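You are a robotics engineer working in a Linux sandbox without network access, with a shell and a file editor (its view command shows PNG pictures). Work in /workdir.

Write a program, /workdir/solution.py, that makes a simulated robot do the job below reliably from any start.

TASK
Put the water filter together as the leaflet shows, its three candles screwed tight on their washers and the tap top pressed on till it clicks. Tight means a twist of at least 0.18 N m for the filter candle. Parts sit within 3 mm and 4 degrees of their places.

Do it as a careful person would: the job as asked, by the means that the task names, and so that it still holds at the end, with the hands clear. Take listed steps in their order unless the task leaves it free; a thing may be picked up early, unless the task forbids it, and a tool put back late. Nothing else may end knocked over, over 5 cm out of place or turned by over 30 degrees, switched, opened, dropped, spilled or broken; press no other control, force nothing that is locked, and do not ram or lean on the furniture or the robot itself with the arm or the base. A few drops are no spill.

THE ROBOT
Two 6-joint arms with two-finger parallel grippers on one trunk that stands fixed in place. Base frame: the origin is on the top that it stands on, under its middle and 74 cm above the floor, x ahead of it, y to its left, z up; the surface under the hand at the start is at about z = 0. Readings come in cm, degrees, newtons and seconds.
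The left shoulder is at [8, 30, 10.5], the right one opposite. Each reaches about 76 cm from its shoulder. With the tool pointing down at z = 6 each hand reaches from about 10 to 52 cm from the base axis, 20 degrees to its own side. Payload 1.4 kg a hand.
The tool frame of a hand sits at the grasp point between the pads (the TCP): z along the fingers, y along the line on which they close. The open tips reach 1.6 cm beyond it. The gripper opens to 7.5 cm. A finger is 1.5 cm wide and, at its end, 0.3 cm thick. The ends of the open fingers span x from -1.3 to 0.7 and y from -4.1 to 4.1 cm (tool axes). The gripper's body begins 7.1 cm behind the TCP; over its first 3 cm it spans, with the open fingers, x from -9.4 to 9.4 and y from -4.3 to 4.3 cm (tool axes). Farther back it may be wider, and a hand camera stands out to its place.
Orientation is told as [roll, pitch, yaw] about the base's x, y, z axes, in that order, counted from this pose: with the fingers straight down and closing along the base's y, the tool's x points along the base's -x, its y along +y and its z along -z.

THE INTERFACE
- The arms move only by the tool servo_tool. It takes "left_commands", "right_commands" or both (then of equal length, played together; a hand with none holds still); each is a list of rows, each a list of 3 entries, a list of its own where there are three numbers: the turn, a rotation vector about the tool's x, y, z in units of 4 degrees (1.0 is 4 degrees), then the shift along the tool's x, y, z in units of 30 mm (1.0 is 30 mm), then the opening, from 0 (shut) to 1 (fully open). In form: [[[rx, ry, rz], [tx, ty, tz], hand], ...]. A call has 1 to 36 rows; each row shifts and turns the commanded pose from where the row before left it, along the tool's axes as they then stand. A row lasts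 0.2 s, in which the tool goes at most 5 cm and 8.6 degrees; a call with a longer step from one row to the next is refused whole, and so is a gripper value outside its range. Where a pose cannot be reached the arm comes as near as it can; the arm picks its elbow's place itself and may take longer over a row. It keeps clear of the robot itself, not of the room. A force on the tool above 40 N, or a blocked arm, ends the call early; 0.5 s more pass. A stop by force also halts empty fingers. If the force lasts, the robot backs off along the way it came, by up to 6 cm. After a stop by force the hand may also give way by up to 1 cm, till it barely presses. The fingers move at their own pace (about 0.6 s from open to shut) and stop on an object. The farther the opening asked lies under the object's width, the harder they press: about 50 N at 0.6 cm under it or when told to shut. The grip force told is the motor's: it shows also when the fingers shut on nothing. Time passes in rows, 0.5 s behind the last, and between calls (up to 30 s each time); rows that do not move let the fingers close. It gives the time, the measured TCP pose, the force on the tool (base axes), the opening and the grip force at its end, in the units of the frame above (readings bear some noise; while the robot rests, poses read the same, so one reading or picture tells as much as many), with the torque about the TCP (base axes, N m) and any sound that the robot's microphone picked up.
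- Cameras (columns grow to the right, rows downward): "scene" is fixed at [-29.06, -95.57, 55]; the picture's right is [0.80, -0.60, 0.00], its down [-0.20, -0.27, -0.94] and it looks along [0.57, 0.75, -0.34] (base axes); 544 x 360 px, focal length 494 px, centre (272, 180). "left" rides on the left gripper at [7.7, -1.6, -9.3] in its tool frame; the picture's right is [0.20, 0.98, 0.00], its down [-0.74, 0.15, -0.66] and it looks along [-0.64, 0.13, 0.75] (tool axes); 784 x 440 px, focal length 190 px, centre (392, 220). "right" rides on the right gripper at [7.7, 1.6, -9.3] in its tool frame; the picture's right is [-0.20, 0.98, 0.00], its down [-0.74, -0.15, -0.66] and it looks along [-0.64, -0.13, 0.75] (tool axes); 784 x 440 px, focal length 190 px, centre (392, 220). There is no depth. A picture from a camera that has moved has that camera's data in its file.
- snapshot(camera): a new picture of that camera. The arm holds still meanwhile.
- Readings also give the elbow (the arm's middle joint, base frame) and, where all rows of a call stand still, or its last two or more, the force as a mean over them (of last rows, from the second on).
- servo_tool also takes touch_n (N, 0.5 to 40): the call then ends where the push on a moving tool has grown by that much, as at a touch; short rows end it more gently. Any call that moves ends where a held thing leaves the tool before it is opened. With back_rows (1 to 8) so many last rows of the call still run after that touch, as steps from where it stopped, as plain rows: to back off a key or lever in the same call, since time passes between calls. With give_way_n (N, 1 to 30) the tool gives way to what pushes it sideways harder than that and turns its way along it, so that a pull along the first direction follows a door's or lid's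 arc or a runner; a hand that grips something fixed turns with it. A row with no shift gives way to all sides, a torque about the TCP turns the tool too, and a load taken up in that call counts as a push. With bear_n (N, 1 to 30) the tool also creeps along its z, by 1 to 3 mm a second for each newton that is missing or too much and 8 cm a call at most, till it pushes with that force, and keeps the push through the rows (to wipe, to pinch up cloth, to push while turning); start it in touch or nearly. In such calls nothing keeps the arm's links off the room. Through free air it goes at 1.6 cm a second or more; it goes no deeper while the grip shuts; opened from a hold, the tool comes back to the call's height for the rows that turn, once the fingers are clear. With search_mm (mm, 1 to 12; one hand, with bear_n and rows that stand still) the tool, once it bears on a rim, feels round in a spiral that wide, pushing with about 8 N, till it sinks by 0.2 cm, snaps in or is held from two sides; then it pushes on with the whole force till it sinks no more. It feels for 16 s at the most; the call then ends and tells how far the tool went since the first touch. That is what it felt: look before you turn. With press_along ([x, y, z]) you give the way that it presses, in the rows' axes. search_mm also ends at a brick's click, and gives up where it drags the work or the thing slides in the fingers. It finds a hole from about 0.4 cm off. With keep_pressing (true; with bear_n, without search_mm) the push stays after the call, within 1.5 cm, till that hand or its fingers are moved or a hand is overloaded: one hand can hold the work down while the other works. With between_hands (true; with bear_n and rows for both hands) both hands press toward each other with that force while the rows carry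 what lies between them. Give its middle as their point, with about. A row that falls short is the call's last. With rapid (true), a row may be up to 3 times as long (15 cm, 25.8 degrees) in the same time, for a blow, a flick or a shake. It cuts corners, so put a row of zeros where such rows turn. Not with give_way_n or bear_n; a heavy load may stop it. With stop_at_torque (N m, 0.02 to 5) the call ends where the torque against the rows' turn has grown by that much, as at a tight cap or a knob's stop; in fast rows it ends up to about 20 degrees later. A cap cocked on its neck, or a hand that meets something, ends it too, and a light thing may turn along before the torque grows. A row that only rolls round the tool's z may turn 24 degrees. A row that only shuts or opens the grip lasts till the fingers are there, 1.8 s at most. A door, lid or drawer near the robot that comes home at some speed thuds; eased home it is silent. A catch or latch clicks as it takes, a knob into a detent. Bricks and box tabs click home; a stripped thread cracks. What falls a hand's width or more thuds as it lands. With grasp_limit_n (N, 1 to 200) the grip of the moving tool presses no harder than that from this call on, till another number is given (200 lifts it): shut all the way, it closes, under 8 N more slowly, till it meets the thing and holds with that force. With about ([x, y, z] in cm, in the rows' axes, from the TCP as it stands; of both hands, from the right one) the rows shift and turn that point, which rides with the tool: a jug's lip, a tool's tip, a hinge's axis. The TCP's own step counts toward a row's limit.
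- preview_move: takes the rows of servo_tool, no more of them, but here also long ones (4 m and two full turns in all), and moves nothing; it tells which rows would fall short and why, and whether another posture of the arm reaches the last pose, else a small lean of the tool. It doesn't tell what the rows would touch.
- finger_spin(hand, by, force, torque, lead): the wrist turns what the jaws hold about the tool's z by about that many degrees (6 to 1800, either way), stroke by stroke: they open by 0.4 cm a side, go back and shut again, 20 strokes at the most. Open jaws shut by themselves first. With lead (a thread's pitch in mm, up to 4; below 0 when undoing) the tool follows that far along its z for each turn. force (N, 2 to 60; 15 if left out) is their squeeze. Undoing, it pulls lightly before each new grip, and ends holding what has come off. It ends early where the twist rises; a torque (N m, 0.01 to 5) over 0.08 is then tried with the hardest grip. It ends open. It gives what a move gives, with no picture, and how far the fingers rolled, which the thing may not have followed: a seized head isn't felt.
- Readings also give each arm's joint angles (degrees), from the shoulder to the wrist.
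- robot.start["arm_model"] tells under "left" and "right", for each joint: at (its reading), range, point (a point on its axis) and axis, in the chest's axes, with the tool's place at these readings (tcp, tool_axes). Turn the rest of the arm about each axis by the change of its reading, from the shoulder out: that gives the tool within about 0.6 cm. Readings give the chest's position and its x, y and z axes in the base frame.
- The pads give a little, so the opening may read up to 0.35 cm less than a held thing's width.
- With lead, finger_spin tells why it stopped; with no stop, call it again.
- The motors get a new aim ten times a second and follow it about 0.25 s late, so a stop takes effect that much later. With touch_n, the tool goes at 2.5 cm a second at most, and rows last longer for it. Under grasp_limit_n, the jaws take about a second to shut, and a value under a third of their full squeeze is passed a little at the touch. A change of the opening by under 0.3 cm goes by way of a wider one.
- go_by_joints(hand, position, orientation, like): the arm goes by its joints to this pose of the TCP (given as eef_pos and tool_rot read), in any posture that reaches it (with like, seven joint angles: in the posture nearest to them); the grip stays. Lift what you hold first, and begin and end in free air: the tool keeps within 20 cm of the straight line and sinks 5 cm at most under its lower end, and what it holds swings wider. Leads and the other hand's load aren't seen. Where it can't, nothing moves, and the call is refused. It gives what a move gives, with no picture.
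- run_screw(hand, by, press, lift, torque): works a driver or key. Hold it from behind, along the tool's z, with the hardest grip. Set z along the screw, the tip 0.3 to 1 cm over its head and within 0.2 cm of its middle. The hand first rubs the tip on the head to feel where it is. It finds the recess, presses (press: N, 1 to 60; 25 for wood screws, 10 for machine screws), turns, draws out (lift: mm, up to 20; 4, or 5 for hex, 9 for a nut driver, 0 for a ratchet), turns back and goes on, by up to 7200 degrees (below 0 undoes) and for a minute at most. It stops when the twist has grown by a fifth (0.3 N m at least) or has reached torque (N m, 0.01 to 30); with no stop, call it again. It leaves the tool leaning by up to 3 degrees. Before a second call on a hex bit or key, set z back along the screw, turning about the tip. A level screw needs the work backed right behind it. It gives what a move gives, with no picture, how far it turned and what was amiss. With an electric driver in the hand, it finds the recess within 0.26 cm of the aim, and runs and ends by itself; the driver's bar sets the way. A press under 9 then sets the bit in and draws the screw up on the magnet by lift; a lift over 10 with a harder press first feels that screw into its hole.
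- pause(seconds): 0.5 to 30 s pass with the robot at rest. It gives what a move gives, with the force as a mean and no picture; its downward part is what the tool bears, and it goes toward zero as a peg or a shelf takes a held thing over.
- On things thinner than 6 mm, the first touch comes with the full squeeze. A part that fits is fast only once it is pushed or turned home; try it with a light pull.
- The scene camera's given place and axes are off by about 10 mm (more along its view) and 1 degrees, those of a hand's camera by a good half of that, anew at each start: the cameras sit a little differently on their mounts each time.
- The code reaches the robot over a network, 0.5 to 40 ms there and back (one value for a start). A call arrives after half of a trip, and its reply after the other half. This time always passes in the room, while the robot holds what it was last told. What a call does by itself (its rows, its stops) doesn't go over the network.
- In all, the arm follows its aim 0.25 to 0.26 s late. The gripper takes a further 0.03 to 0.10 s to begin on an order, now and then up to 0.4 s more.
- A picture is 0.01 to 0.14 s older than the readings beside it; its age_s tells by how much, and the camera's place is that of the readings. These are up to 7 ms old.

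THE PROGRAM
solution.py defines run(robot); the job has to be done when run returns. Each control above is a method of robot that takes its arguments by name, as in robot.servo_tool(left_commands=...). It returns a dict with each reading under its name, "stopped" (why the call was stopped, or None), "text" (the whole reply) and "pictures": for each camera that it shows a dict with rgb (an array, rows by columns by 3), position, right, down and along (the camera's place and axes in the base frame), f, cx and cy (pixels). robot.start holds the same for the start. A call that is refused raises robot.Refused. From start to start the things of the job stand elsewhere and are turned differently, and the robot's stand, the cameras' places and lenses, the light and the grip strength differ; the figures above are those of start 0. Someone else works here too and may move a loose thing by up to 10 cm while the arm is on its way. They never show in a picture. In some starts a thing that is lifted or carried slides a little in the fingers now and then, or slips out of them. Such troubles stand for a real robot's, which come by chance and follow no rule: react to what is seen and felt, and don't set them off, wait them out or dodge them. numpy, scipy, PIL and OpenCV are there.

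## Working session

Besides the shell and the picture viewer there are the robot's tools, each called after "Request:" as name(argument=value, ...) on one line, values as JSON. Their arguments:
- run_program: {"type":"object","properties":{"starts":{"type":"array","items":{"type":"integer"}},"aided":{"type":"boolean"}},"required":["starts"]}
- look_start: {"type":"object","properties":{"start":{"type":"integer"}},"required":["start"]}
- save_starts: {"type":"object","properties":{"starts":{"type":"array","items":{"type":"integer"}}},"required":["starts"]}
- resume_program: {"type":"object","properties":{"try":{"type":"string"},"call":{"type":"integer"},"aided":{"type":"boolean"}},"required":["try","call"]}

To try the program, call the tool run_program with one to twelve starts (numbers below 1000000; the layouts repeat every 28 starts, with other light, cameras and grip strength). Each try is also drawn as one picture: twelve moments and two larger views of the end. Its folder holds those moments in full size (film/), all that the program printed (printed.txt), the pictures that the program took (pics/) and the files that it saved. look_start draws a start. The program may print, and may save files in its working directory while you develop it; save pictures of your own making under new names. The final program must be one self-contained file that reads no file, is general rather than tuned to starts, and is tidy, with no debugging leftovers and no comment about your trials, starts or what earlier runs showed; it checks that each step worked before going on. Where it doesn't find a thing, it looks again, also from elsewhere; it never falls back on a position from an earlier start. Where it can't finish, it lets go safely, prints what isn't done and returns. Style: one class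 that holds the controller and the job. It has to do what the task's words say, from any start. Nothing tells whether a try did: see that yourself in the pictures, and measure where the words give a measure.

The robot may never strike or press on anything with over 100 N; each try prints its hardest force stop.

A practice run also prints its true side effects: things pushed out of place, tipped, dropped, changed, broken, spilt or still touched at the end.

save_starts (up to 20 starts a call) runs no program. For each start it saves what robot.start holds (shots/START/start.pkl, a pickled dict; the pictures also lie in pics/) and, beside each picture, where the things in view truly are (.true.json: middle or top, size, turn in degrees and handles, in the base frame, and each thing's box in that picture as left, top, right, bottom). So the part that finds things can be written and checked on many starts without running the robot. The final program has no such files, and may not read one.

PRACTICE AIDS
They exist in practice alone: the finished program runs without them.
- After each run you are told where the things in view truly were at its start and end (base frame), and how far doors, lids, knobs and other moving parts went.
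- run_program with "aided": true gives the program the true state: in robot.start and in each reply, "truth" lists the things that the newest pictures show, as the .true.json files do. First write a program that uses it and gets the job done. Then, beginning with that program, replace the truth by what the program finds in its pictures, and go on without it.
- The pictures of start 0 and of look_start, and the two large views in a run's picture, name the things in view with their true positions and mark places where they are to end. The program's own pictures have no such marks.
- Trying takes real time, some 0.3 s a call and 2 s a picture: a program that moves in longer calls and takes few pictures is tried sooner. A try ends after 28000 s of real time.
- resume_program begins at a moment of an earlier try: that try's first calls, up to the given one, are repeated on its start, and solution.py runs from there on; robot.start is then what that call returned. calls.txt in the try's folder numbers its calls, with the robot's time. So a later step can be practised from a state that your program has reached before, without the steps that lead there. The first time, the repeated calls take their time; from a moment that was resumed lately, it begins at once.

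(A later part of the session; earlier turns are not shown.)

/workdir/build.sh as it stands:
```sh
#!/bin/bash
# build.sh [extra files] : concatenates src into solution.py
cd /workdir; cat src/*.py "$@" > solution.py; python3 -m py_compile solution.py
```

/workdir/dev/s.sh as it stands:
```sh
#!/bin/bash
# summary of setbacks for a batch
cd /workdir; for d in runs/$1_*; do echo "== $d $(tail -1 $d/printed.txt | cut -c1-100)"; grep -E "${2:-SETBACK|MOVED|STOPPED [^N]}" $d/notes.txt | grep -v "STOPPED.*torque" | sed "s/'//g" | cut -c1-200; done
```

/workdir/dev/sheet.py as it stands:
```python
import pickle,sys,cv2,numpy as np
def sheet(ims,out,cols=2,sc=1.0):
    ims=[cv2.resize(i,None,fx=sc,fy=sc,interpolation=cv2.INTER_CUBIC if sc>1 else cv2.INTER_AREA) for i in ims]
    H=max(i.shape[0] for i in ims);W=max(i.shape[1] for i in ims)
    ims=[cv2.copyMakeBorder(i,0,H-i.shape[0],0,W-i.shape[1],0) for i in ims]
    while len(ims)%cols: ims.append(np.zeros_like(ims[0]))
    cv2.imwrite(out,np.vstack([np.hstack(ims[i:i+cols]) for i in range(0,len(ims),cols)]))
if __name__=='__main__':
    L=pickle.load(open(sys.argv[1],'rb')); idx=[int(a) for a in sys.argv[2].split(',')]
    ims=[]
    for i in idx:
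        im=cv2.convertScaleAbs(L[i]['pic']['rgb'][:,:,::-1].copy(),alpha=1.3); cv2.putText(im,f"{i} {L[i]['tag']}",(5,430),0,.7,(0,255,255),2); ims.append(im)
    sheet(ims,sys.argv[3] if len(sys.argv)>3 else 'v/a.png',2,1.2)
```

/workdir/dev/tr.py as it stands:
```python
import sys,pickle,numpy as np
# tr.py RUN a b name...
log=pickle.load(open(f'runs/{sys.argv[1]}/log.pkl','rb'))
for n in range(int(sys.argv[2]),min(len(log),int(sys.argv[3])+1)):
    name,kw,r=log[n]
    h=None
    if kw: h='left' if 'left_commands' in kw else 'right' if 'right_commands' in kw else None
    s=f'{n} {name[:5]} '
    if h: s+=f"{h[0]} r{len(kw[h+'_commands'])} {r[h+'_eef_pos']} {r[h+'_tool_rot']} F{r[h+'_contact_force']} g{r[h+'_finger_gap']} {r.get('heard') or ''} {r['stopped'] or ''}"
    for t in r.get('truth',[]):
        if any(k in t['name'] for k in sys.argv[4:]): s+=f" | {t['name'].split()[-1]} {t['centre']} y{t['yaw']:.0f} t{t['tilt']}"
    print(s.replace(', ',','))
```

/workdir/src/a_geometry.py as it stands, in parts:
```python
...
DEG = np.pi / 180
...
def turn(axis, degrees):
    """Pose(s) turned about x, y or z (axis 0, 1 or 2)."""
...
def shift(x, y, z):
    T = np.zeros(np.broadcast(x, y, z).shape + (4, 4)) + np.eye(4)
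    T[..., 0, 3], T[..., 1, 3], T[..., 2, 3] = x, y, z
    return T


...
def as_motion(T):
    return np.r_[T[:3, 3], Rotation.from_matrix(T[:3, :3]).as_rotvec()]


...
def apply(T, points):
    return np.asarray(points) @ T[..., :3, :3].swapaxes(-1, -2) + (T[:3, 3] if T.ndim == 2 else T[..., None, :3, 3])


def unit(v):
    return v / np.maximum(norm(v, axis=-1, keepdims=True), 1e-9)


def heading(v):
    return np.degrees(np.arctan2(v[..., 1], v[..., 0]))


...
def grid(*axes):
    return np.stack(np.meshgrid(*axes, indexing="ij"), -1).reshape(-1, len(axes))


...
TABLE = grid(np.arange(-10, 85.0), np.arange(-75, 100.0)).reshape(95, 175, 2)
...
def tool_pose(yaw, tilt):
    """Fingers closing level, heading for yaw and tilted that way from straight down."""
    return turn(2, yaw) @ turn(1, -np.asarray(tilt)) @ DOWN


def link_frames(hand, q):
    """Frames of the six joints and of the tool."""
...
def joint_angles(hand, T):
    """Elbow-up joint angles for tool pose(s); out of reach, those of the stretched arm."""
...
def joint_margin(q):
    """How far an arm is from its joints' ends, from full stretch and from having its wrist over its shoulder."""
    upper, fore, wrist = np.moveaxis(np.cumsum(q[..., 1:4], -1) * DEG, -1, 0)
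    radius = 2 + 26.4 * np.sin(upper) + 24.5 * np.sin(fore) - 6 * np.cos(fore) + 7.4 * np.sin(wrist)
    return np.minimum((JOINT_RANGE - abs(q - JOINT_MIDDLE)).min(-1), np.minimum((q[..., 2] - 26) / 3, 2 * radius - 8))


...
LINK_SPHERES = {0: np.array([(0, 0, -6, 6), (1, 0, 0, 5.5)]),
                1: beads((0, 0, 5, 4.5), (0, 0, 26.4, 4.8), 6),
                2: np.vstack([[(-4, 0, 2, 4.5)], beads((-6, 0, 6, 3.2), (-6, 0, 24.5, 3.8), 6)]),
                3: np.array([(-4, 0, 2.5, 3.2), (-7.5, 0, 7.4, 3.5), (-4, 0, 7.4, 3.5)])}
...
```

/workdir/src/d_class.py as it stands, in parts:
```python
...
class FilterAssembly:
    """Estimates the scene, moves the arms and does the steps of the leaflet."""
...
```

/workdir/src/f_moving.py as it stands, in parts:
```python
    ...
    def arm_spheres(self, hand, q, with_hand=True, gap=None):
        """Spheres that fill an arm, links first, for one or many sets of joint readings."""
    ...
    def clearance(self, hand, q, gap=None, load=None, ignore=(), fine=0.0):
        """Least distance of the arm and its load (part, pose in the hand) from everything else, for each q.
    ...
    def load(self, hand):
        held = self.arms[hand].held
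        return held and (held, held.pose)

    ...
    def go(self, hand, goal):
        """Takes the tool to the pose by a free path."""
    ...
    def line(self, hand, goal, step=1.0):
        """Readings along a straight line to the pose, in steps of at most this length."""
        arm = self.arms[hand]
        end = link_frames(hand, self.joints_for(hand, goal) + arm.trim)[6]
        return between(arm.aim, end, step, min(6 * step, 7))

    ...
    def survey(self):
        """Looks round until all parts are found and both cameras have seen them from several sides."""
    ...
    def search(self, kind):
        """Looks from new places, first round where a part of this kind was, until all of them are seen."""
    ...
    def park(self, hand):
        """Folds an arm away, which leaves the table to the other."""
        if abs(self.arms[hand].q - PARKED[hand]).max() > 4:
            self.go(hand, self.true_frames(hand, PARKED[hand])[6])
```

```bash
cd /workdir; dev/s.sh 025 "SETBACK|MOVED|DROP|FOUND|plan|STOPPED [^N]" | grep -v "slipped out" | cut -c1-170
```

```text
== runs/025_start16 Not fitted: seal, tap top, deck, washer, candle, candle (no hand can take the seal to its place).
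17 plan seal [55.7 47.5 -0. ] left 1.4 tilt 36 yaw 80 
29 DROP seal [52.3 43.  16.3] [([52.6, 22.5, 0.7], 90)]
30 MOVED tap seal [52.6, 22.5, 0.7] [52.4, 19.5, 0.7] -94.0 86.0 90 ([52.05, 41.46, 18.99], [21.25, -42.79, 35.34])
50 FOUND seal n10 sh0.74 col0.99 sur0 ok [ 24.5 -52.7   1.3] [ 0.94 -0.35 -0.  ] ([52.4, 19.5, 0.7], 90, 86.0)
50 plan seal [ 23.3 -53.    0.7] left -0.8 tilt 36 yaw -180 
50 SETBACK no hand can take the seal to its place [place, fetch]
54 plan seal [ 23.3 -53.    0.7] left -0.8 tilt 36 yaw -180 
54 SETBACK no hand can take the seal to its place [place, fetch]
58 plan seal [ 23.5 -52.7   0.7] left -0.8 tilt 36 yaw -180 
58 SETBACK no hand can take the seal to its place [place, fetch]
62 plan seal [ 23.5 -52.6   0.7] left -0.8 tilt 36 yaw -180 
62 SETBACK no hand can take the seal to its place [place, fetch]
66 plan seal [ 23.4 -52.6   0.7] left -0.8 tilt 36 yaw -180 
66 SETBACK no hand can take the seal to its place [place, fetch]
70 plan seal [ 23.4 -52.6   0.7] left -0.8 tilt 36 yaw -180 
70 SETBACK no hand can take the seal to its place [place, fetch]
74 plan seal [ 23.4 -52.6   0.7] left -0.8 tilt 36 yaw -180 
74 SETBACK no hand can take the seal to its place [place, fetch]
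78 plan seal [ 23.4 -52.6   0.7] left -0.8 tilt 36 yaw -180 
78 SETBACK no hand can take the seal to its place [place, fetch]
82 plan seal [ 23.4 -52.6   0.7] left -0.8 tilt 36 yaw -180 
82 SETBACK no hand can take the seal to its place [place, fetch]
== runs/025_start19 Not fitted: candle, candle (the left hand was held up).
17 plan seal [17.6 28.3 -0. ] left 1.0 tilt 10 yaw 40 
30 DROP seal [25.4 24.9 15.8] [([19.6, 27.4, 1.4], 155)]
36 FOUND candle n83 sh0.88 col0.88 sur0 ok [22.1 19.7  4.2] [-0.  0.  1.] ([23.0, 19.4, 4.2], 0, 87.0)
38 FOUND seal n16 sh1.00 col0.96 sur0 ok [18.9 27.1  1.2] [0. 0. 1.] ([20.0, 27.0, 1.3], 180, -61.0)
38 plan seal [18.9 27.1 -0. ] left 1.1 tilt 33 yaw -100 
59 plan tap top [31.7 11.4 -0. ] left 1.8 tilt 32 yaw -10 
71 DROP tap top [31.9 11.9  4.5] [([32.0, 12.3, 1.6], 0)]
75 plan tap top [31.6 12.2 -0. ] left 1.78 tilt 32 yaw 0 
98 plan deck [31.3 54.5  0. ] left 1.84 tilt 24 yaw 10 
110 DROP deck [36.2 52.7 10.8] [([37.4, 52.4, 2.1], 0)]
114 plan deck [36.  52.3  0. ] left 1.89 tilt 24 yaw 20 
132 plan washer [13.9  5.8 -0. ] left 1.75 tilt 24 yaw -70 
146 DROP washer [31.2 -3.8 22. ] [([29.1, -0.5, 0.4], 0)]
175 plan washer [35.3 39.1  0. ] left 1.74 tilt 24 yaw 40 
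189 DROP washer [45.6 42.9 21.5] [([34.0, 36.7, 0.4], 180)]
195 FOUND washer n17 sh1.00 col0.80 sur0 ok [33.6 36.8  0.4] [ 0. -0.  1.] ([34.0, 36.7, 0.4], 180, -125.0)
218 plan washer [33.6 36.8  0. ] left 1.67 tilt 32 yaw -20 
244 plan candle [22.7 19.3  0. ] left 1.72 tilt 36 yaw 10 
257 DROP candle [26.7 15.4 10.1] [([33.2, 15.6, 2.3], 91)]
261 FOUND candle n58 sh0.98 col0.94 sur0 ok [32.8 15.6  2.4] [0.99 0.14 0.  ] ([33.2, 15.6, 2.3], 91, 98.0)
261 plan candle [17.1 45.8  0. ] left 1.71 tilt 36 yaw -260 
273 DROP candle [42.7 37.2 18.2] [([50.8, 37.2, 2.3], 91)]
279 FOUND candle n52 sh0.99 col0.93 sur0 ok [50.3 37.3  2.4] [1. 0. 0.] ([50.8, 37.2, 2.3], 91, 92.0)
279 plan candle [15.7 18.1  0. ] left 1.28 tilt 36 yaw -10 
289 DROP candle [20.  13.  12.7] [([13.6, 15.4, 2.3], 91)]
295 FOUND candle n84 sh1.00 col0.96 sur1 ok [13.2 15.3  2.3] [-0.97  0.24 -0.01] ([13.6, 15.4, 2.3], 91, -106.0)
295 plan candle [17.2 14.3  2.4] left 0.9 tilt 64 yaw -10 
295 SETBACK no free path for the left hand [place, fetch, pick, come_near, go]
297 plan candle [17.3 14.3  2.4] left 0.84 tilt 44 yaw -190 
300 SETBACK the left hand was held up [place, fetch, pick, settle, insist_on_arrival]
302 plan candle [17.3 14.3  2.3] left 0.81 tilt 56 yaw 0 
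302 SETBACK no free path for the left hand [place, fetch, pick, come_near, go]
304 plan candle [17.3 14.3  2.3] left 0.78 tilt 68 yaw 0 
308 SETBACK the left hand was held up [place, fetch, pick, settle, insist_on_arrival]
310 plan candle [17.3 14.3  2.3] left 0.76 tilt 72 yaw -10 
313 SETBACK the left hand was held up [place, fetch, pick, settle, insist_on_arrival]
315 FOUND washer n10 sh0.67 col0.94 sur0 ok [ 4.3 21.2  0.4] [-0.  0.  1.] ([23.7, 13.8, 0.4], 0, -173.0)
315 plan candle [17.3 14.3  2.3] left 0.74 tilt 48 yaw -190 
319 SETBACK the left hand was held up [place, fetch, pick, settle, insist_on_arrival]
321 plan candle [17.2 13.8  2.3] left 0.8 tilt 44 yaw -180 
324 SETBACK the left hand was held up [place, fetch, pick, settle, insist_on_arrival]
== runs/025_start23 Not fitted: tap top, deck, washer, candle, candle (the left hand did not arrive (out of reach)).
22 plan seal [54.8  5.7  0. ] left 1.59 tilt 40 yaw 30 
37 DROP seal [53.3  3.  10.6] [([53.4, 2.6, 1.3], 0)]
41 plan seal [53.4  3.   0. ] left 1.7 tilt 32 yaw -10 
64 plan tap top [ 11.8 -12.8  -0. ] left 1.78 tilt 32 yaw -90 
76 DROP tap top [ 15.9 -10.    6.4] [([9.2, -3.5, 1.5], 90)]
82 FOUND tap top n25 sh1.00 col0.91 sur0 ok [ 9.3 -3.3  1.3] [ 0.68 -0.73 -0.  ] ([9.2, -3.5, 1.5], 90, -136.0)
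82 plan tap top [ 8.2 -2.   1.5] left 1.3 tilt 73 yaw -20 
93 servo_tool HEARD thud STOPPED stopped in row 27 (left hand): the held thing left the tool; the commanded pose is now the measured one
102 FOUND tap top n22 sh0.61 col0.65 sur0 ok [64.5  3.6  1.5] [-0.35  0.94 -0.  ] ([5.9, 16.3, 1.5], 90, -88.0)
102 FOUND tap top n13 sh0.64 col0.91 sur0 ok [ 66.3 -22.6   1.7] [0.99 0.11 0.  ] ([5.9, 16.3, 1.5], 90, -88.0)
108 FOUND tap top n22 sh1.00 col0.85 sur0 ok [ 5.9 16.8  1.4] [ 1.    0.06 -0.01] ([5.9, 16.3, 1.5], 90, -88.0)
108 plan tap top [ 4.3 16.6  1.5] left 1.34 tilt 61 yaw 0 
110 servo_tool HEARD None STOPPED stopped in row 16 (left hand): the arm was blocked (arm near the robots body); the commanded pose is now the measured one
110 SETBACK the left hand did not arrive (stopped in row 16 (left hand): the arm was blocked (arm near the robots body); the commanded pose is now the measured one) [plac
112 plan tap top [ 4.3 16.6  1.5] left 1.38 tilt 61 yaw 0 
113 SETBACK the left hand did not arrive (out of reach) [place, fetch, pick, come_near, go]
115 plan tap top [ 4.3 16.6  1.5] left 1.18 tilt 72 yaw 10 
116 SETBACK the left hand did not arrive (out of reach) [place, fetch, pick, come_near, go]
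118 plan tap top [ 4.3 16.6  1.5] right 1.48 tilt 65 yaw 0 
123 SETBACK the right hand was held up [place, fetch, pick, settle, insist_on_arrival]
125 plan tap top [ 4.3 16.6  1.5] right 1.35 tilt 72 yaw 10 
128 SETBACK the right hand was held up [place, fetch, pick, settle, insist_on_arrival]
130 plan tap top [ 4.3 16.6  1.5] left 1.02 tilt 72 yaw 20 
133 SETBACK the left hand did not arrive (out of reach) [place, fetch, pick, come_near, go]
135 plan tap top [ 4.3 16.6  1.5] left 0.97 tilt 73 yaw 20 
136 SETBACK the left hand did not arrive (out of reach) [place, fetch, pick, come_near, go]
138 plan tap top [ 4.3 16.6  1.5] left 0.97 tilt 57 yaw -10 
139 SETBACK the left hand did not arrive (out of reach) [place, fetch, pick, come_near, go]
== runs/025_start24 Not fitted: seal, tap top, deck, washer, candle, candle (the seal is nowhere to be seen).
17 MOVED upper tank [54.5, 30.3, 5.6] [59.0, 22.3, 5.6] 27.0 28.0 0 ([55.07, 14.97, 14.76], [15.53, 0.3, 14.12])
20 plan seal [ 53.9 -20.3   0. ] right 1.78 tilt 40 yaw 10 
34 DROP seal [36.1 -1.7 23.7] [([39.4, 2.7, 5.7], 90)]
62 SETBACK the seal is nowhere to be seen [place, search]
90 SETBACK the seal is nowhere to be seen [place, search]
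118 SETBACK the seal is nowhere to be seen [place, search]
146 SETBACK the seal is nowhere to be seen [place, search]
174 SETBACK the seal is nowhere to be seen [place, search]
202 SETBACK the seal is nowhere to be seen [place, search]
231 SETBACK the seal is nowhere to be seen [place, search]
259 SETBACK the seal is nowhere to be seen [place, search]
287 SETBACK the seal is nowhere to be seen [place, search]
```

```bash
cd /workdir; python3 - <<'E'
import pickle
for r,ns in (('025_start19',[299,300,307,308,312,313,319,324]),('025_start23',[88,89,90,91,92,93,110,113,116,123,128,133])):
    L=pickle.load(open(f'/workdir/runs/{r}/log.pkl','rb'))
    for i in ns:
        n,k,x=L[i]
        if n!='servo_tool': continue
        h='left' if 'left_commands' in k else 'right'
        print(r[4:],i,h[0],len(k[h+'_commands']),x[h+'_eef_pos'],x[h+'_tool_rot'],[round(a) for a in x[h+'_joint angles']],x[h+'_contact_force'],x[h+'_finger_gap'],[l[:130] for l in x['text'].split('\n') if 'reach' in l or 'stop' in l or 'short' in l])
E
grep -E "^(8[2-9]|9[0-3]) " runs/025_start23/notes.txt | cut -c1-200; python3 dev/tr.py 025_start23 88 93 "tap top" | cut -c1-200
```

```text
start19 300 l 4 [7.52, 15.26, 4.5] [9.8, -42.6, -24.2] [116, -18, 0, 142, 70, 132, 101] [-0.2, 0.4, -0.7] 4.31 ["left hand out of reach, approached as far as the arm can: row 4 (row 4: the arm would meet the robot's body; short by 1.0 cm and 0"]
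start19 308 l 4 [7.64, 15.17, 6.11] [2.6, 20.8, 172.4] [123, -22, 0, 143, 66, 110, -64] [-0.4, -0.4, 4.7] 4.31 ["left hand out of reach, approached as far as the arm can: row 2 (row 2: the arm would meet the robot's body; short by 0.4 cm and 0"]
start19 313 l 4 [7.87, 14.94, 5.32] [-7.3, 17.0, 163.1] [117, -18, 0, 142, 67, 105, -77] [0.2, 0.7, 4.5] 4.31 ["left hand out of reach, approached as far as the arm can: row 3 (row 3: the arm would meet the robot's body; short by 0.8 cm and 0"]
start19 319 l 4 [7.84, 14.92, 3.94] [8.4, -39.1, -26.2] [111, -22, 0, 144, 64, 129, 90] [0.1, -0.2, 0.5] 4.31 ["left hand out of reach, approached as far as the arm can: row 4 (row 4: the arm would meet the robot's body; short by 0.4 cm and 0"]
start19 324 l 4 [7.73, 14.82, 4.76] [-4.1, -44.1, -7.4] [116, -22, 0, 144, 70, 133, 112] [0.3, 0.4, 0.8] 4.31 ["left hand out of reach, approached as far as the arm can: row 4 (row 4: the arm would meet the robot's body; short by 1.0 cm and 0"]
start23 88 l 1 [9.56, -3.35, 2.9] [-19.3, 13.2, -63.7] [72, 35, 0, 87, 68, 69, 9] [-0.2, 0.5, 0.8] 4.6 []
start23 89 l 1 [9.54, -3.36, 2.89] [-19.3, 13.2, -63.6] [73, 35, 0, 87, 68, 69, 9] [0.4, 0.6, 0.0] 4.6 []
start23 90 l 1 [9.43, -3.45, 2.79] [-19.1, 13.7, -63.5] [73, 35, 0, 86, 69, 69, 10] [-0.1, -0.7, 1.8] 2.85 []
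start23 91 l 5 [9.53, -3.49, 6.22] [-19.0, 14.5, -63.3] [73, 34, 0, 80, 77, 69, 10] [-0.3, 0.7, -1.7] 2.85 []
start23 93 l 28 [24.29, 16.79, 21.45] [-11.1, -71.3, -14.7] [50, -62, 0, 141, 31, 112, 12] [-0.8, -0.3, -0.7] 0.01 ['stopped in row 27 (left hand): the held thing left the tool; the commanded pose is now the measured one']
start23 110 l 19 [10.79, 17.05, 7.16] [1.9, 22.3, 0.0] [42, -6, 0, 131, 74, 77, 39] [0.2, -0.8, -0.1] 4.62 ['stops so far: 1', "stopped in row 16 (left hand): the arm was blocked (arm near the robot's body); the commanded pose is now the measured one"]
start23 113 l 7 [7.75, 16.6, 7.6] [2.7, 24.6, -6.4] [51, -7, 0, 131, 76, 75, 41] [0.2, 0.4, 0.6] 4.62 ["left hand out of reach, approached as far as the arm can: row 5 (row 5: the arm would meet the robot's body; short by 0.6 cm and 2", 'stops so far: 1']
start23 116 l 4 [6.63, 16.56, 7.34] [9.4, 17.1, -1.4] [60, -11, 0, 132, 76, 81, 55] [-0.1, 0.0, -0.1] 4.62 ["left hand out of reach, approached as far as the arm can: row 3 (row 3: the arm would meet the robot's body; short by 0.4 cm and 1", 'stops so far: 1']
start23 123 r 5 [7.25, 16.3, 7.68] [2.7, 27.7, -9.0] [74, 44, 0, 63, 73, 62, 83] [0.6, -0.2, -0.9] 4.62 ["right hand out of reach, approached as far as the arm can: row 1 (row 1: the arm would meet the robot's body; short by 0.7 cm and ", 'stops so far: 1']
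start23 128 r 5 [6.08, 16.46, 7.69] [12.4, 17.6, 14.5] [78, 45, 0, 59, 73, 69, 66] [0.4, 0.3, 2.5] 4.62 ["right hand out of reach, approached as far as the arm can: row 1 (row 1: the arm would meet the robot's body; short by 0.8 cm and ", 'stops so far: 1']
start23 133 l 31 [7.29, 15.37, 6.34] [18.1, 13.7, 18.4] [58, -6, 0, 131, 76, 82, 73] [0.1, 0.2, -0.2] 4.62 ["left hand out of reach, approached as far as the arm can: row 30 (row 30: the arm would meet the robot's body; short by 0.8 cm and", 'stops so far: 1']
82 FOUND tap top n25 sh1.00 col0.91 sur0 ok [ 9.3 -3.3  1.3] [ 0.68 -0.73 -0.  ] ([9.2, -3.5, 1.5], 90, -136.0)
82 look left candle n36 sh0.33 col0.83 sur1 BAD
82 plan tap top [ 8.2 -2.   1.5] left 1.3 tilt 73 yaw -20 
84 look left tap top n40 sh1.00 col0.93 sur2 ok; washer n33 sh1.00 col1.00 sur4 ok
86 look left tap top n57 sh1.00 col0.93 sur1 ok; washer n48 sh1.00 col0.99 sur1 ok
90 TIPPED {'name': 'tap top', 'centre': [9.0, -3.0, 1.6], 'size': [3.1, 3.1, 3.2], 'yaw': -158.0, 'tilt': 87, 'foot_top_z': [-0.5, 3.7]}
90 shut 2.85 53.8 [-0.1, -0.7, 1.8] tip -0.13 [([9.0, -3.0, 1.6], 87)]
92 MISHAP tap top left n33 sh0.97 col0.97 sur41 BAD -> n41 sh1.00 col0.96 sur2 ok [-0.18  0.16 -0.51] [2.2 1.9 0. ]
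92 look left tap top n41 sh1.00 col0.96 sur2 ok; washer n56 sh1.00 col0.99 sur1 ok
93 servo_tool HEARD thud STOPPED stopped in row 27 (left hand): the held thing left the tool; the commanded pose is now the measured one
93 TIPPED {'name': 'tap top', 'centre': [5.9, 16.3, 1.5], 'size': [3.1, 3.1, 3.2], 'yaw': -88.0, 'tilt': 90, 'foot_top_z': [-0.5, 3.6]}
93 SETBACK the tap top has slipped out of the fingers ['place', 'hover', 'come_near', 'go', 'play', 'play']
88 servo l r1 [9.56,-3.35,2.9] [-19.3,13.2,-63.7] F[-0.2,0.5,0.8] g4.6   | top [9.2,-3.5,1.5] y-136 t90
89 servo l r1 [9.54,-3.36,2.89] [-19.3,13.2,-63.6] F[0.4,0.6,0.0] g4.6   | top [9.2,-3.5,1.5] y-136 t90
90 servo l r1 [9.43,-3.45,2.79] [-19.1,13.7,-63.5] F[-0.1,-0.7,1.8] g2.85   | top [9.0,-3.0,1.6] y-158 t87
91 servo l r5 [9.53,-3.49,6.22] [-19.0,14.5,-63.3] F[-0.3,0.7,-1.7] g2.85   | top [9.0,-3.1,5.0] y-156 t88
92 snaps  | top [9.0,-3.1,5.0] y-156 t88
93 servo l r28 [24.29,16.79,21.45] [-11.1,-71.3,-14.7] F[-0.8,-0.3,-0.7] g0.01 thud stopped in row 27 (left hand): the held thing left the tool; the commanded pose is now the measured one | top [5.9,1
```

```bash
cd /workdir; cat > dev/x11.py <<'E'
def run(robot):
    job=FilterAssembly(robot);rng=np.random.default_rng(1)
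    job.survey();job.park('right')
    hand='left'
    job.go(hand,shift(30,12,24)@tool_pose(-35,30))
    aim=job.arms[hand].aim;out=[]
    while len(out)<900:
        mode=rng.integers(3)
        if mode<2: p=rng.uniform([-4,-22,2],[12,24,14 if mode else 35])
        else: p=rng.uniform([8,14,2],[24,46,35])
        away=heading(p-[6,30,0])
        T=shift(*p)@tool_pose(away+rng.uniform(-115,115),rng.uniform(-30,70))@turn(0,rng.normal(0,5))
        d=unit(np.array([1,0,0.])+rng.normal(0,.5,3)*[1,1,1]+[0,0,.3]) if mode<2 else unit((p-[6,30,10])*[1,1,.3]+rng.normal(0,3,3))
        poses=shift(*(np.linspace(15,0,31)[:,None]*d).T)@T
        q=joint_angles(hand,poses);ok=joint_margin(q)>1
        n=len(ok) if ok.all() else ok.argmin()
        if n<14 or poses[:n,2,3].min()<1: continue
        poses=poses[:n];q=q[:n]
        lead=link_frames(hand,np.linspace(joint_angles(hand,aim),q[0],6)[1:-1])[6]
        chunk=np.concatenate([lead,poses])
        steps=[as_motion(s) for s in inv([aim,*chunk[:-1]])@chunk]
        rows=[[(s[3:]/(4*DEG)).tolist(),(s[:3]/3).tolist(),.55] for s in steps]
        try: r=robot.preview_move(left_commands=rows)
        except robot.Refused as e: print(e);continue
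        out.append((q,r['text']))
        if len(out)<5: print(r['text'])
    pickle.dump((out,job.arms['right'].q),open('body.pkl','wb'))
E
./build.sh dev/harness.py dev/x11.py
```

```text
(no output)
```

Request:
run_program(starts=[0])

```text
start 0: the program ran to its end; ended at 55 s after 918 calls; force stops 0; side effects: none; picture: runs/026_start0/film.png
truly, at the start (base frame, cm): water filter base middle [39.7, 5.0, 8.8], turned -90.0 degrees; tap seal middle [14.9, 20.3, 1.3], turned -97.0 degrees; candle deck middle [33.4, 37.1, 2.1], turned 26.0 degrees; sealing washer middle [31.2, -11.0, 0.4], turned 179.0 degrees; sealing washer middle [11.5, 5.6, 0.4], turned 3.0 degrees; sealing washer middle [15.1, -2.4, 0.4], turned -176.0 degrees; upper tank middle [58.7, 30.9, 5.6], turned -97.0 degrees; filter lid middle [30.5, -25.5, 1.4], turned -90.0 degrees; strainer cup middle [47.4, -11.7, 1.4], turned 20.0 degrees; filler cap middle [46.6, -24.1, 1.5], turned -148.0 degrees; filter candle middle [26.1, 19.4, 4.2], turned -81.0 degrees; filter candle middle [21.0, 8.3, 4.2], turned -37.0 degrees; filter candle middle [12.6, -11.6, 4.2], turned 104.0 degrees; idli mould middle [46.5, -42.3, 2.1], turned -110.0 degrees; idli mould middle [30.0, -43.3, 2.1], turned -55.0 degrees; water filter leaflet middle [66.9, -19.4, 13.3], turned -89.0 degrees
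truly, at the end (base frame, cm): water filter base middle [39.7, 5.0, 8.8], turned -90.0 degrees; tap seal middle [14.9, 20.3, 1.3], turned -97.0 degrees; candle deck middle [33.4, 37.1, 2.1], turned 26.0 degrees; sealing washer middle [31.2, -11.0, 0.4], turned 179.0 degrees; sealing washer middle [11.5, 5.6, 0.4], turned 3.0 degrees; upper tank middle [58.7, 30.9, 5.6], turned -97.0 degrees; filter lid middle [30.5, -25.5, 1.4], turned -90.0 degrees; strainer cup middle [47.4, -11.7, 1.4], turned 20.0 degrees; filler cap middle [46.6, -24.1, 1.5], turned -148.0 degrees; filter candle middle [26.1, 19.4, 4.2], turned -81.0 degrees; filter candle middle [12.6, -11.6, 4.2], turned 104.0 degrees; idli mould middle [30.0, -43.3, 2.1], turned -55.0 degrees; idli mould middle [27.9, -59.0, 2.1], turned -90.0 degrees; idli mould middle [46.5, -42.3, 2.1], turned -110.0 degrees; steamer hood middle [51.0, -60.0, 8.8], turned -90.0 degrees; post knob middle [23.0, -72.0, 1.1], turned -90.0 degrees
every row is in reach
every row is in reach
left hand would fall short: row 5, 6, 7, 8, 9, 10, 11, 12, 13, 14, 15 (row 5: the arm would meet the robot's body; short by 3.6 cm and 5.0 degrees; another posture of the arm reaches the last pose)
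every row is in reach
```

```bash
cd /workdir; cat > dev/t19.py <<'E'
from lib import *
import re,collections
out,qr=pickle.load(open('runs/026_start0/body.pkl','rb'))
B=[];FREE=[];why=collections.Counter()
for q,t in out:
    m=re.search(r'\(row (\d+): ([^;]*);',t)
    if not m: FREE+=list(q[::3]);why['free']+=1;continue
    k=int(m[1])-5;why[m[2],k>0]+=1
    if k>0 and 'body' in m[2]: B.append((q[k-1]+q[k])/2);FREE+=list(q[:k-1][::-3])
B=np.array(B);FREE=np.array(FREE);pickle.dump((B,FREE),open('dev/body.pkl','wb'))
print(why,len(B),len(FREE))
job=FilterAssembly(Record(start=pickle.load(open(glob.glob('shots/*/start.pkl')[0],'rb'))))
job.wall=200;job.clutter=np.zeros(TABLE.shape[:2]);job.arms['right'].q=qr
S=job.arm_spheres('left',B,True,4.1);links=sum(map(len,LINK_SPHERES.values()))
import matplotlib;matplotlib.use('Agg');import matplotlib.pyplot as P
F=job.arm_spheres('left',FREE,True,4.1)[:,links:].reshape(-1,4)
fig,ax=P.subplots(2,3,figsize=(15,10))
for a,(lo,hi) in zip(ax.ravel(),[(0,4),(4,8),(8,13),(13,19),(19,26),(26,40)]):
    f=F[(F[:,2]>lo)&(F[:,2]<hi)];a.plot(f[:,1],f[:,0]-f[:,3],'.',ms=1);a.set_title(str((lo,hi)));a.set_xlim(45,-30);a.set_ylim(-15,25);a.grid()
P.tight_layout();P.savefig('v/a.png',dpi=80)
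E
python3 dev/t19.py
```

```text
Counter({'free': 454, ("the arm would meet the robot's body", True): 347, ("the arm would meet the robot's body", False): 49, ('the arm would meet the other arm', True): 31, ('the arm would meet the other arm', False): 19}) 347 6779Traceback (most recent call last):
  File "/workdir/dev/t19.py", line 15, in <module>
    import matplotlib;matplotlib.use('Agg');import matplotlib.pyplot as P
    ^^^^^^^^^^^^^^^^^
ModuleNotFoundError: No module named 'matplotlib'
```

```bash
cd /workdir; python3 - <<'E'
import re
s=open('dev/t19.py').read()
s=s[:s.index('import matplotlib')]+'''
F=job.arm_spheres('left',FREE,True,4.1)[:,links:].reshape(-1,4)
ims=[]
for lo,hi in [(0,4),(4,8),(8,13),(13,19),(19,26),(26,40)]:
    im=np.full((330,600,3),255,'u1');px=lambda x,y:(int((45-y)*8),int((25-x)*8))
    for f in F[(F[:,2]>lo)&(F[:,2]<hi)][::2]: cv2.circle(im,px(f[0],f[1]),int(f[3]*8),(200,160,120),-1)
    for x in range(-10,25,10): cv2.line(im,px(x,45),px(x,-30),(0,0,0) if x else (0,0,255))
    for y in range(-30,45,10): cv2.line(im,px(25,y),px(-20,y),(0,0,0) if y else (0,0,255))
    cv2.putText(im,str((lo,hi)),(5,320),0,.7,(0,0,0),2);ims.append(im)
sheet(ims,'v/a.png',2,1)
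'''
open('dev/t19.py','w').write(s)
E
python3 dev/t19.py
```

```text
Counter({'free': 454, ("the arm would meet the robot's body", True): 347, ("the arm would meet the robot's body", False): 49, ('the arm would meet the other arm', True): 31, ('the arm would meet the other arm', False): 19}) 347 6779
```

View /workdir/v/a.png

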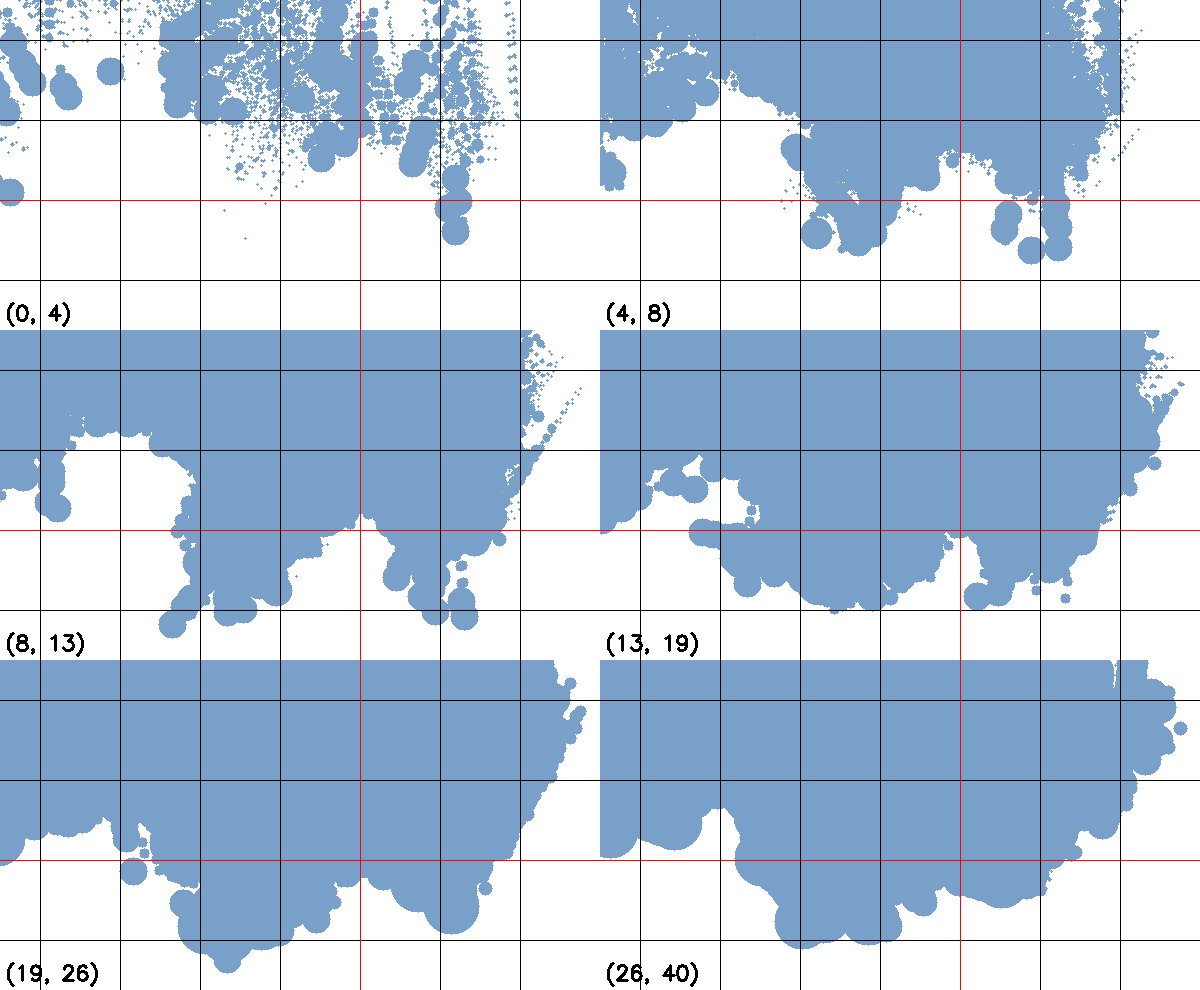

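```bash
cd /workdir; cat > dev/t20.py <<'E'
from lib import *
from scipy.optimize import least_squares
B,FREE=pickle.load(open('dev/body.pkl','rb'))
out,qr=pickle.load(open('runs/026_start0/body.pkl','rb'))
job=FilterAssembly(Record(start=pickle.load(open(glob.glob('shots/*/start.pkl')[0],'rb'))))
job.wall=200;job.clutter=np.zeros(TABLE.shape[:2]);job.arms['right'].q=qr
c=job.clearance('left',B,4.1);print(np.percentile(c,[5,25,50,75,90,95,100]))
import re
O=np.array([q[int(m[1])-5] for q,t in out for m in [re.search(r'\(row (\d+): ([^;]*);',t)] if m and 'other' in m[2] and int(m[1])>5])
print('other',np.sort(job.clearance('left',O,4.1)).round(1))
def seg(P,a,b):
    a,b=np.array(a,float),np.array(b,float);t=np.clip((P-a)@(b-a)/((b-a)@(b-a)),0,1);return norm(P-a-t[...,None]*(b-a),axis=-1)
FREE=FREE[::2]
fb,ff=link_frames('left',B),link_frames('left',FREE)
def model(x,fr,detail=False):
    S=x[:4*NS].reshape(NS,4);P=apply(fr[6],S[:,:3]);c=x[4*NS:]
    up=apply(inv(fr[1]),P)
    D=np.stack([seg(P,(c[0],-c[3],c[1]),(c[0],c[3],c[1]))-c[2],seg(P,(c[4],0,0),(c[5],0,50))-c[6],seg(P,(6,30,0),(6,30,c[7]))-c[8],seg(up,(0,0,0),(0,0,26.4))-c[9]],-1)-S[:,3,None]
    return D if detail else D.min((1,2))
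S0=np.array([(0,0,0,2.5),(-2,0,-4,4),(-4.4,0,-8,5),(-4.4,0,-15,4.5),(7.7,-1.6,-9.5,3),(-9,0,-7,2.5),(1,0,-8,3)]);NS=len(S0)
x0=np.r_[S0.ravel(),0,5,3,10, 0,-6,3, 10,6, 4.5]
def res(x): return np.r_[model(x,fb),np.minimum(model(x,ff),0)*1.5,(x-x0)*.15]
r=least_squares(res,x0,loss='soft_l1',f_scale=.4);x=r.x
print(x[:4*NS].reshape(NS,4).round(1),x[4*NS:].round(1));m=model(x,fb);print(np.percentile(m,[1,5,25,50,75,95,99]),np.percentile(model(x,ff),[0,1,5]))
D=model(x,fb,True).reshape(len(B),-1).argmin(1);print(np.bincount(D,minlength=NS*4).reshape(NS,4))
print(np.bincount(D[c>.8],minlength=NS*4).reshape(NS,4))
E
python3 dev/t20.py
```

```text
[-2.7  -1.6  -0.57  0.21  0.83  1.14  2.39]
other [-2.3 -2.3 -2.  -1.9 -1.8 -1.7 -1.6 -1.4 -1.4 -1.3 -1.3 -1.1 -1.1 -1.  -0.9 -0.9 -0.9 -0.9 -0.8 -0.8 -0.7 -0.5 -0.5 -0.5 -0.1 -0.   0.1  0.2  0.8  0.8  2.1]
[[ -0.5   4.4  -0.2   2.2]
 [ -0.7  -3.4  -1.2   2.6]
 [ -4.9  -2.7  -7.8   5.3]
 [ -5.7   2.9 -12.1   5.1]
 [  8.   -1.6 -11.1   2.4]
 [ -9.1  -0.8  -6.9   1.3]
 [  0.7  -0.5  -4.6   1.6]] [  6.2   6.4  -1.5  20.2   3.8 -16.3   1.8   4.1   6.7   4. ]
[-1.26 -0.88 -0.31  0.12  0.5   1.88  3.07] [-2.41 -0.12  0.54]
[[10  3 14  8]
 [35 30  3  1]
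 [ 5 66  0  8]
 [ 0 21  0  1]
 [ 4 51 10 62]
 [ 0  9  0  0]
 [ 3  2  0  1]]
[[ 1  0 10  1]
 [10  0  1  0]
 [ 1  0  0  4]
 [ 0  0  0  0]
 [ 4  0  4  1]
 [ 0  0  0  0]
 [ 1  0  0  0]]
```

```bash
cd /workdir; cat >> dev/t20.py <<'E'
i=np.flatnonzero(c>.8);T=fb[6][i]
for k,t in sorted(zip(i,T),key=lambda a:a[1][1,3]): print(round(c[k],1),t[:3,3].round(),'cam',apply(t,(8.4,-1.6,-10.2)).round(),'z',t[:3,2].round(1),B[k].round(),divmod(D[k],4)[1])
E
python3 dev/t20.py | tail -41 | sed 's/\. / /g;s/\.\]/]/g;s/  */ /g'
```

```text
 [ 4 0 4 1]
 [ 0 0 0 0]
 [ 1 0 0 0]]
0.8 [ 10 -18 7] cam [10 -5 10] z [ 0 -0.6 -0.8] [-85 25 91 28 2 12] 0
1.0 [ 10 -17 2] cam [ 2 -19 13] z [-0 -0.2 -1 ] [-79 38 78 54 4 -91] 0
0.9 [ 11 -17 6] cam [ 9 -5 10] z [ 0 -0.5 -0.9] [-85 29 86 35 0 5] 0
2.2 [ 8 -16 6] cam [15 -6 7] z [-0.5 -0.5 -0.7] [-80 25 95 31 34 45] 0
0.9 [ 12 -16 4] cam [ 5 -5 8] z [ 0.2 -0.5 -0.8] [-86 26 94 28 -12 -16] 0
0.9 [ 2 -16 7] cam [ 9 -4 10] z [-0.4 -0.5 -0.8] [-89 21 97 29 22 31] 0
2.3 [ 10 -16 4] cam [ 21 -10 10] z [-0.4 -0.3 -0.9] [-82 32 82 53 24 83] 0
1.2 [12 4 4] cam [10 7 17] z [ 0.1 0.4 -0.9] [-86 34 90 81 -10 13] 0
1.0 [8 4 6] cam [10 17 6] z [-0.1 -0.7 -0.7] [-79 -35 155 13 17 22] 0
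1.5 [8 6 5] cam [ 4 19 7] z [ 0.2 -0.7 -0.7] [-90 -37 154 20 -10 -7] 0
1.3 [10 6 4] cam [ 9 20 6] z [-0.1 -0.7 -0.7] [-72 -34 154 19 17 16] 0
1.3 [16 8 8] cam [12 21 4] z [ 0.2 -0.9 -0.4] [-50 -61 169 8 26 13] 2
1.4 [11 8 7] cam [ 3 19 7] z [ 0.4 -0.7 -0.6] [-91 -47 157 24 -24 -19] 0
2.1 [18 10 5] cam [ 7 17 5] z [ 0.6 -0.5 -0.6] [-73 -41 159 17 -26 -21] 0
2.0 [19 13 10] cam [ 7 17 6] z [ 0.8 -0.5 -0.4] [-82 -60 161 23 -47 -29] 0
1.4 [15 13 11] cam [ 4 19 7] z [ 0.7 -0.5 -0.4] [-101 -61 157 38 -56 -40] 0
1.0 [11 17 4] cam [16 27 11] z [-0.2 -0.2 -0.9] [-61 -24 143 58 18 55] 0
0.8 [ 8 18 11] cam [ 3 13 22] z [-0.1 -0.1 -1 ] [-49 -38 135 82 9 -85] 3
0.8 [14 18 4] cam [16 29 11] z [-0 -0.3 -1 ] [-58 -35 148 54 9 51] 3
1.1 [14 19 5] cam [21 28 12] z [-0.3 -0.3 -0.9] [-46 -31 142 68 23 90] 3
1.1 [11 19 2] cam [ 6 17 14] z [-0.2 -0.1 -1 ] [-32 -18 147 58 13 -42] 2
1.2 [13 19 5] cam [ 3 11 9] z [ 0.4 0.4 -0.8] [ -76 -19 138 78 -28 -111] 2
1.0 [14 19 4] cam [22 28 11] z [-0.3 -0.2 -0.9] [-46 -30 144 67 20 96] 3
0.9 [ 9 20 5] cam [ 3 21 16] z [-0.2 0.2 -1 ] [-57 -14 139 68 3 -25] 2
0.9 [14 21 5] cam [11 18 17] z [-0.2 -0.2 -1 ] [-11 -18 143 65 15 -41] 2
1.1 [16 22 4] cam [ 6 15 9] z [ 0.4 0.3 -0.9] [-54 -31 146 64 -27 -78] 2
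1.4 [21 23 4] cam [ 9 19 7] z [ 0.6 0.1 -0.8] [-43 -46 155 43 -28 -45] 0
0.8 [18 24 7] cam [18 35 13] z [-0.1 -0.4 -0.9] [-19 -33 140 70 22 79] 2
0.8 [17 24 6] cam [12 16 14] z [ 0.1 0.2 -1 ] [-25 -31 141 69 -13 -71] 2
0.8 [19 33 7] cam [19 40 19] z [ 0 0.1 -1 ] [-15 -33 141 72 -8 86] 3
1.3 [25 36 7] cam [12 39 5] z [ 0.8 -0.3 -0.5] [ 54 -39 154 42 55 62] 2
0.8 [16 39 8] cam [20 39 21] z [ 0.3 -0.1 -0.9] [ 88 -28 142 73 21 -64] 2
2.4 [12 43 5] cam [15 41 18] z [ 0.2 -0.4 -0.9] [ 86 3 128 71 10 -26] 2
2.1 [14 43 5] cam [17 43 18] z [ 0.4 -0.3 -0.9] [ 96 -4 136 68 20 -48] 2
2.0 [23 44 8] cam [10 42 6] z [ 0.9 0.1 -0.5] [ 66 -44 156 29 48 48] 2
1.9 [10 44 4] cam [19 40 13] z [-0.1 0.1 -1 ] [ 80 -24 141 61 -8 -62] 2
1.0 [10 44 6] cam [ 3 47 16] z [-0 0.1 -1 ] [ 51 -34 145 65 -4 88] 3
2.2 [ 9 55 7] cam [ 3 43 6] z [ 0.4 0.7 -0.6] [102 -39 157 14 34 26] 2
```

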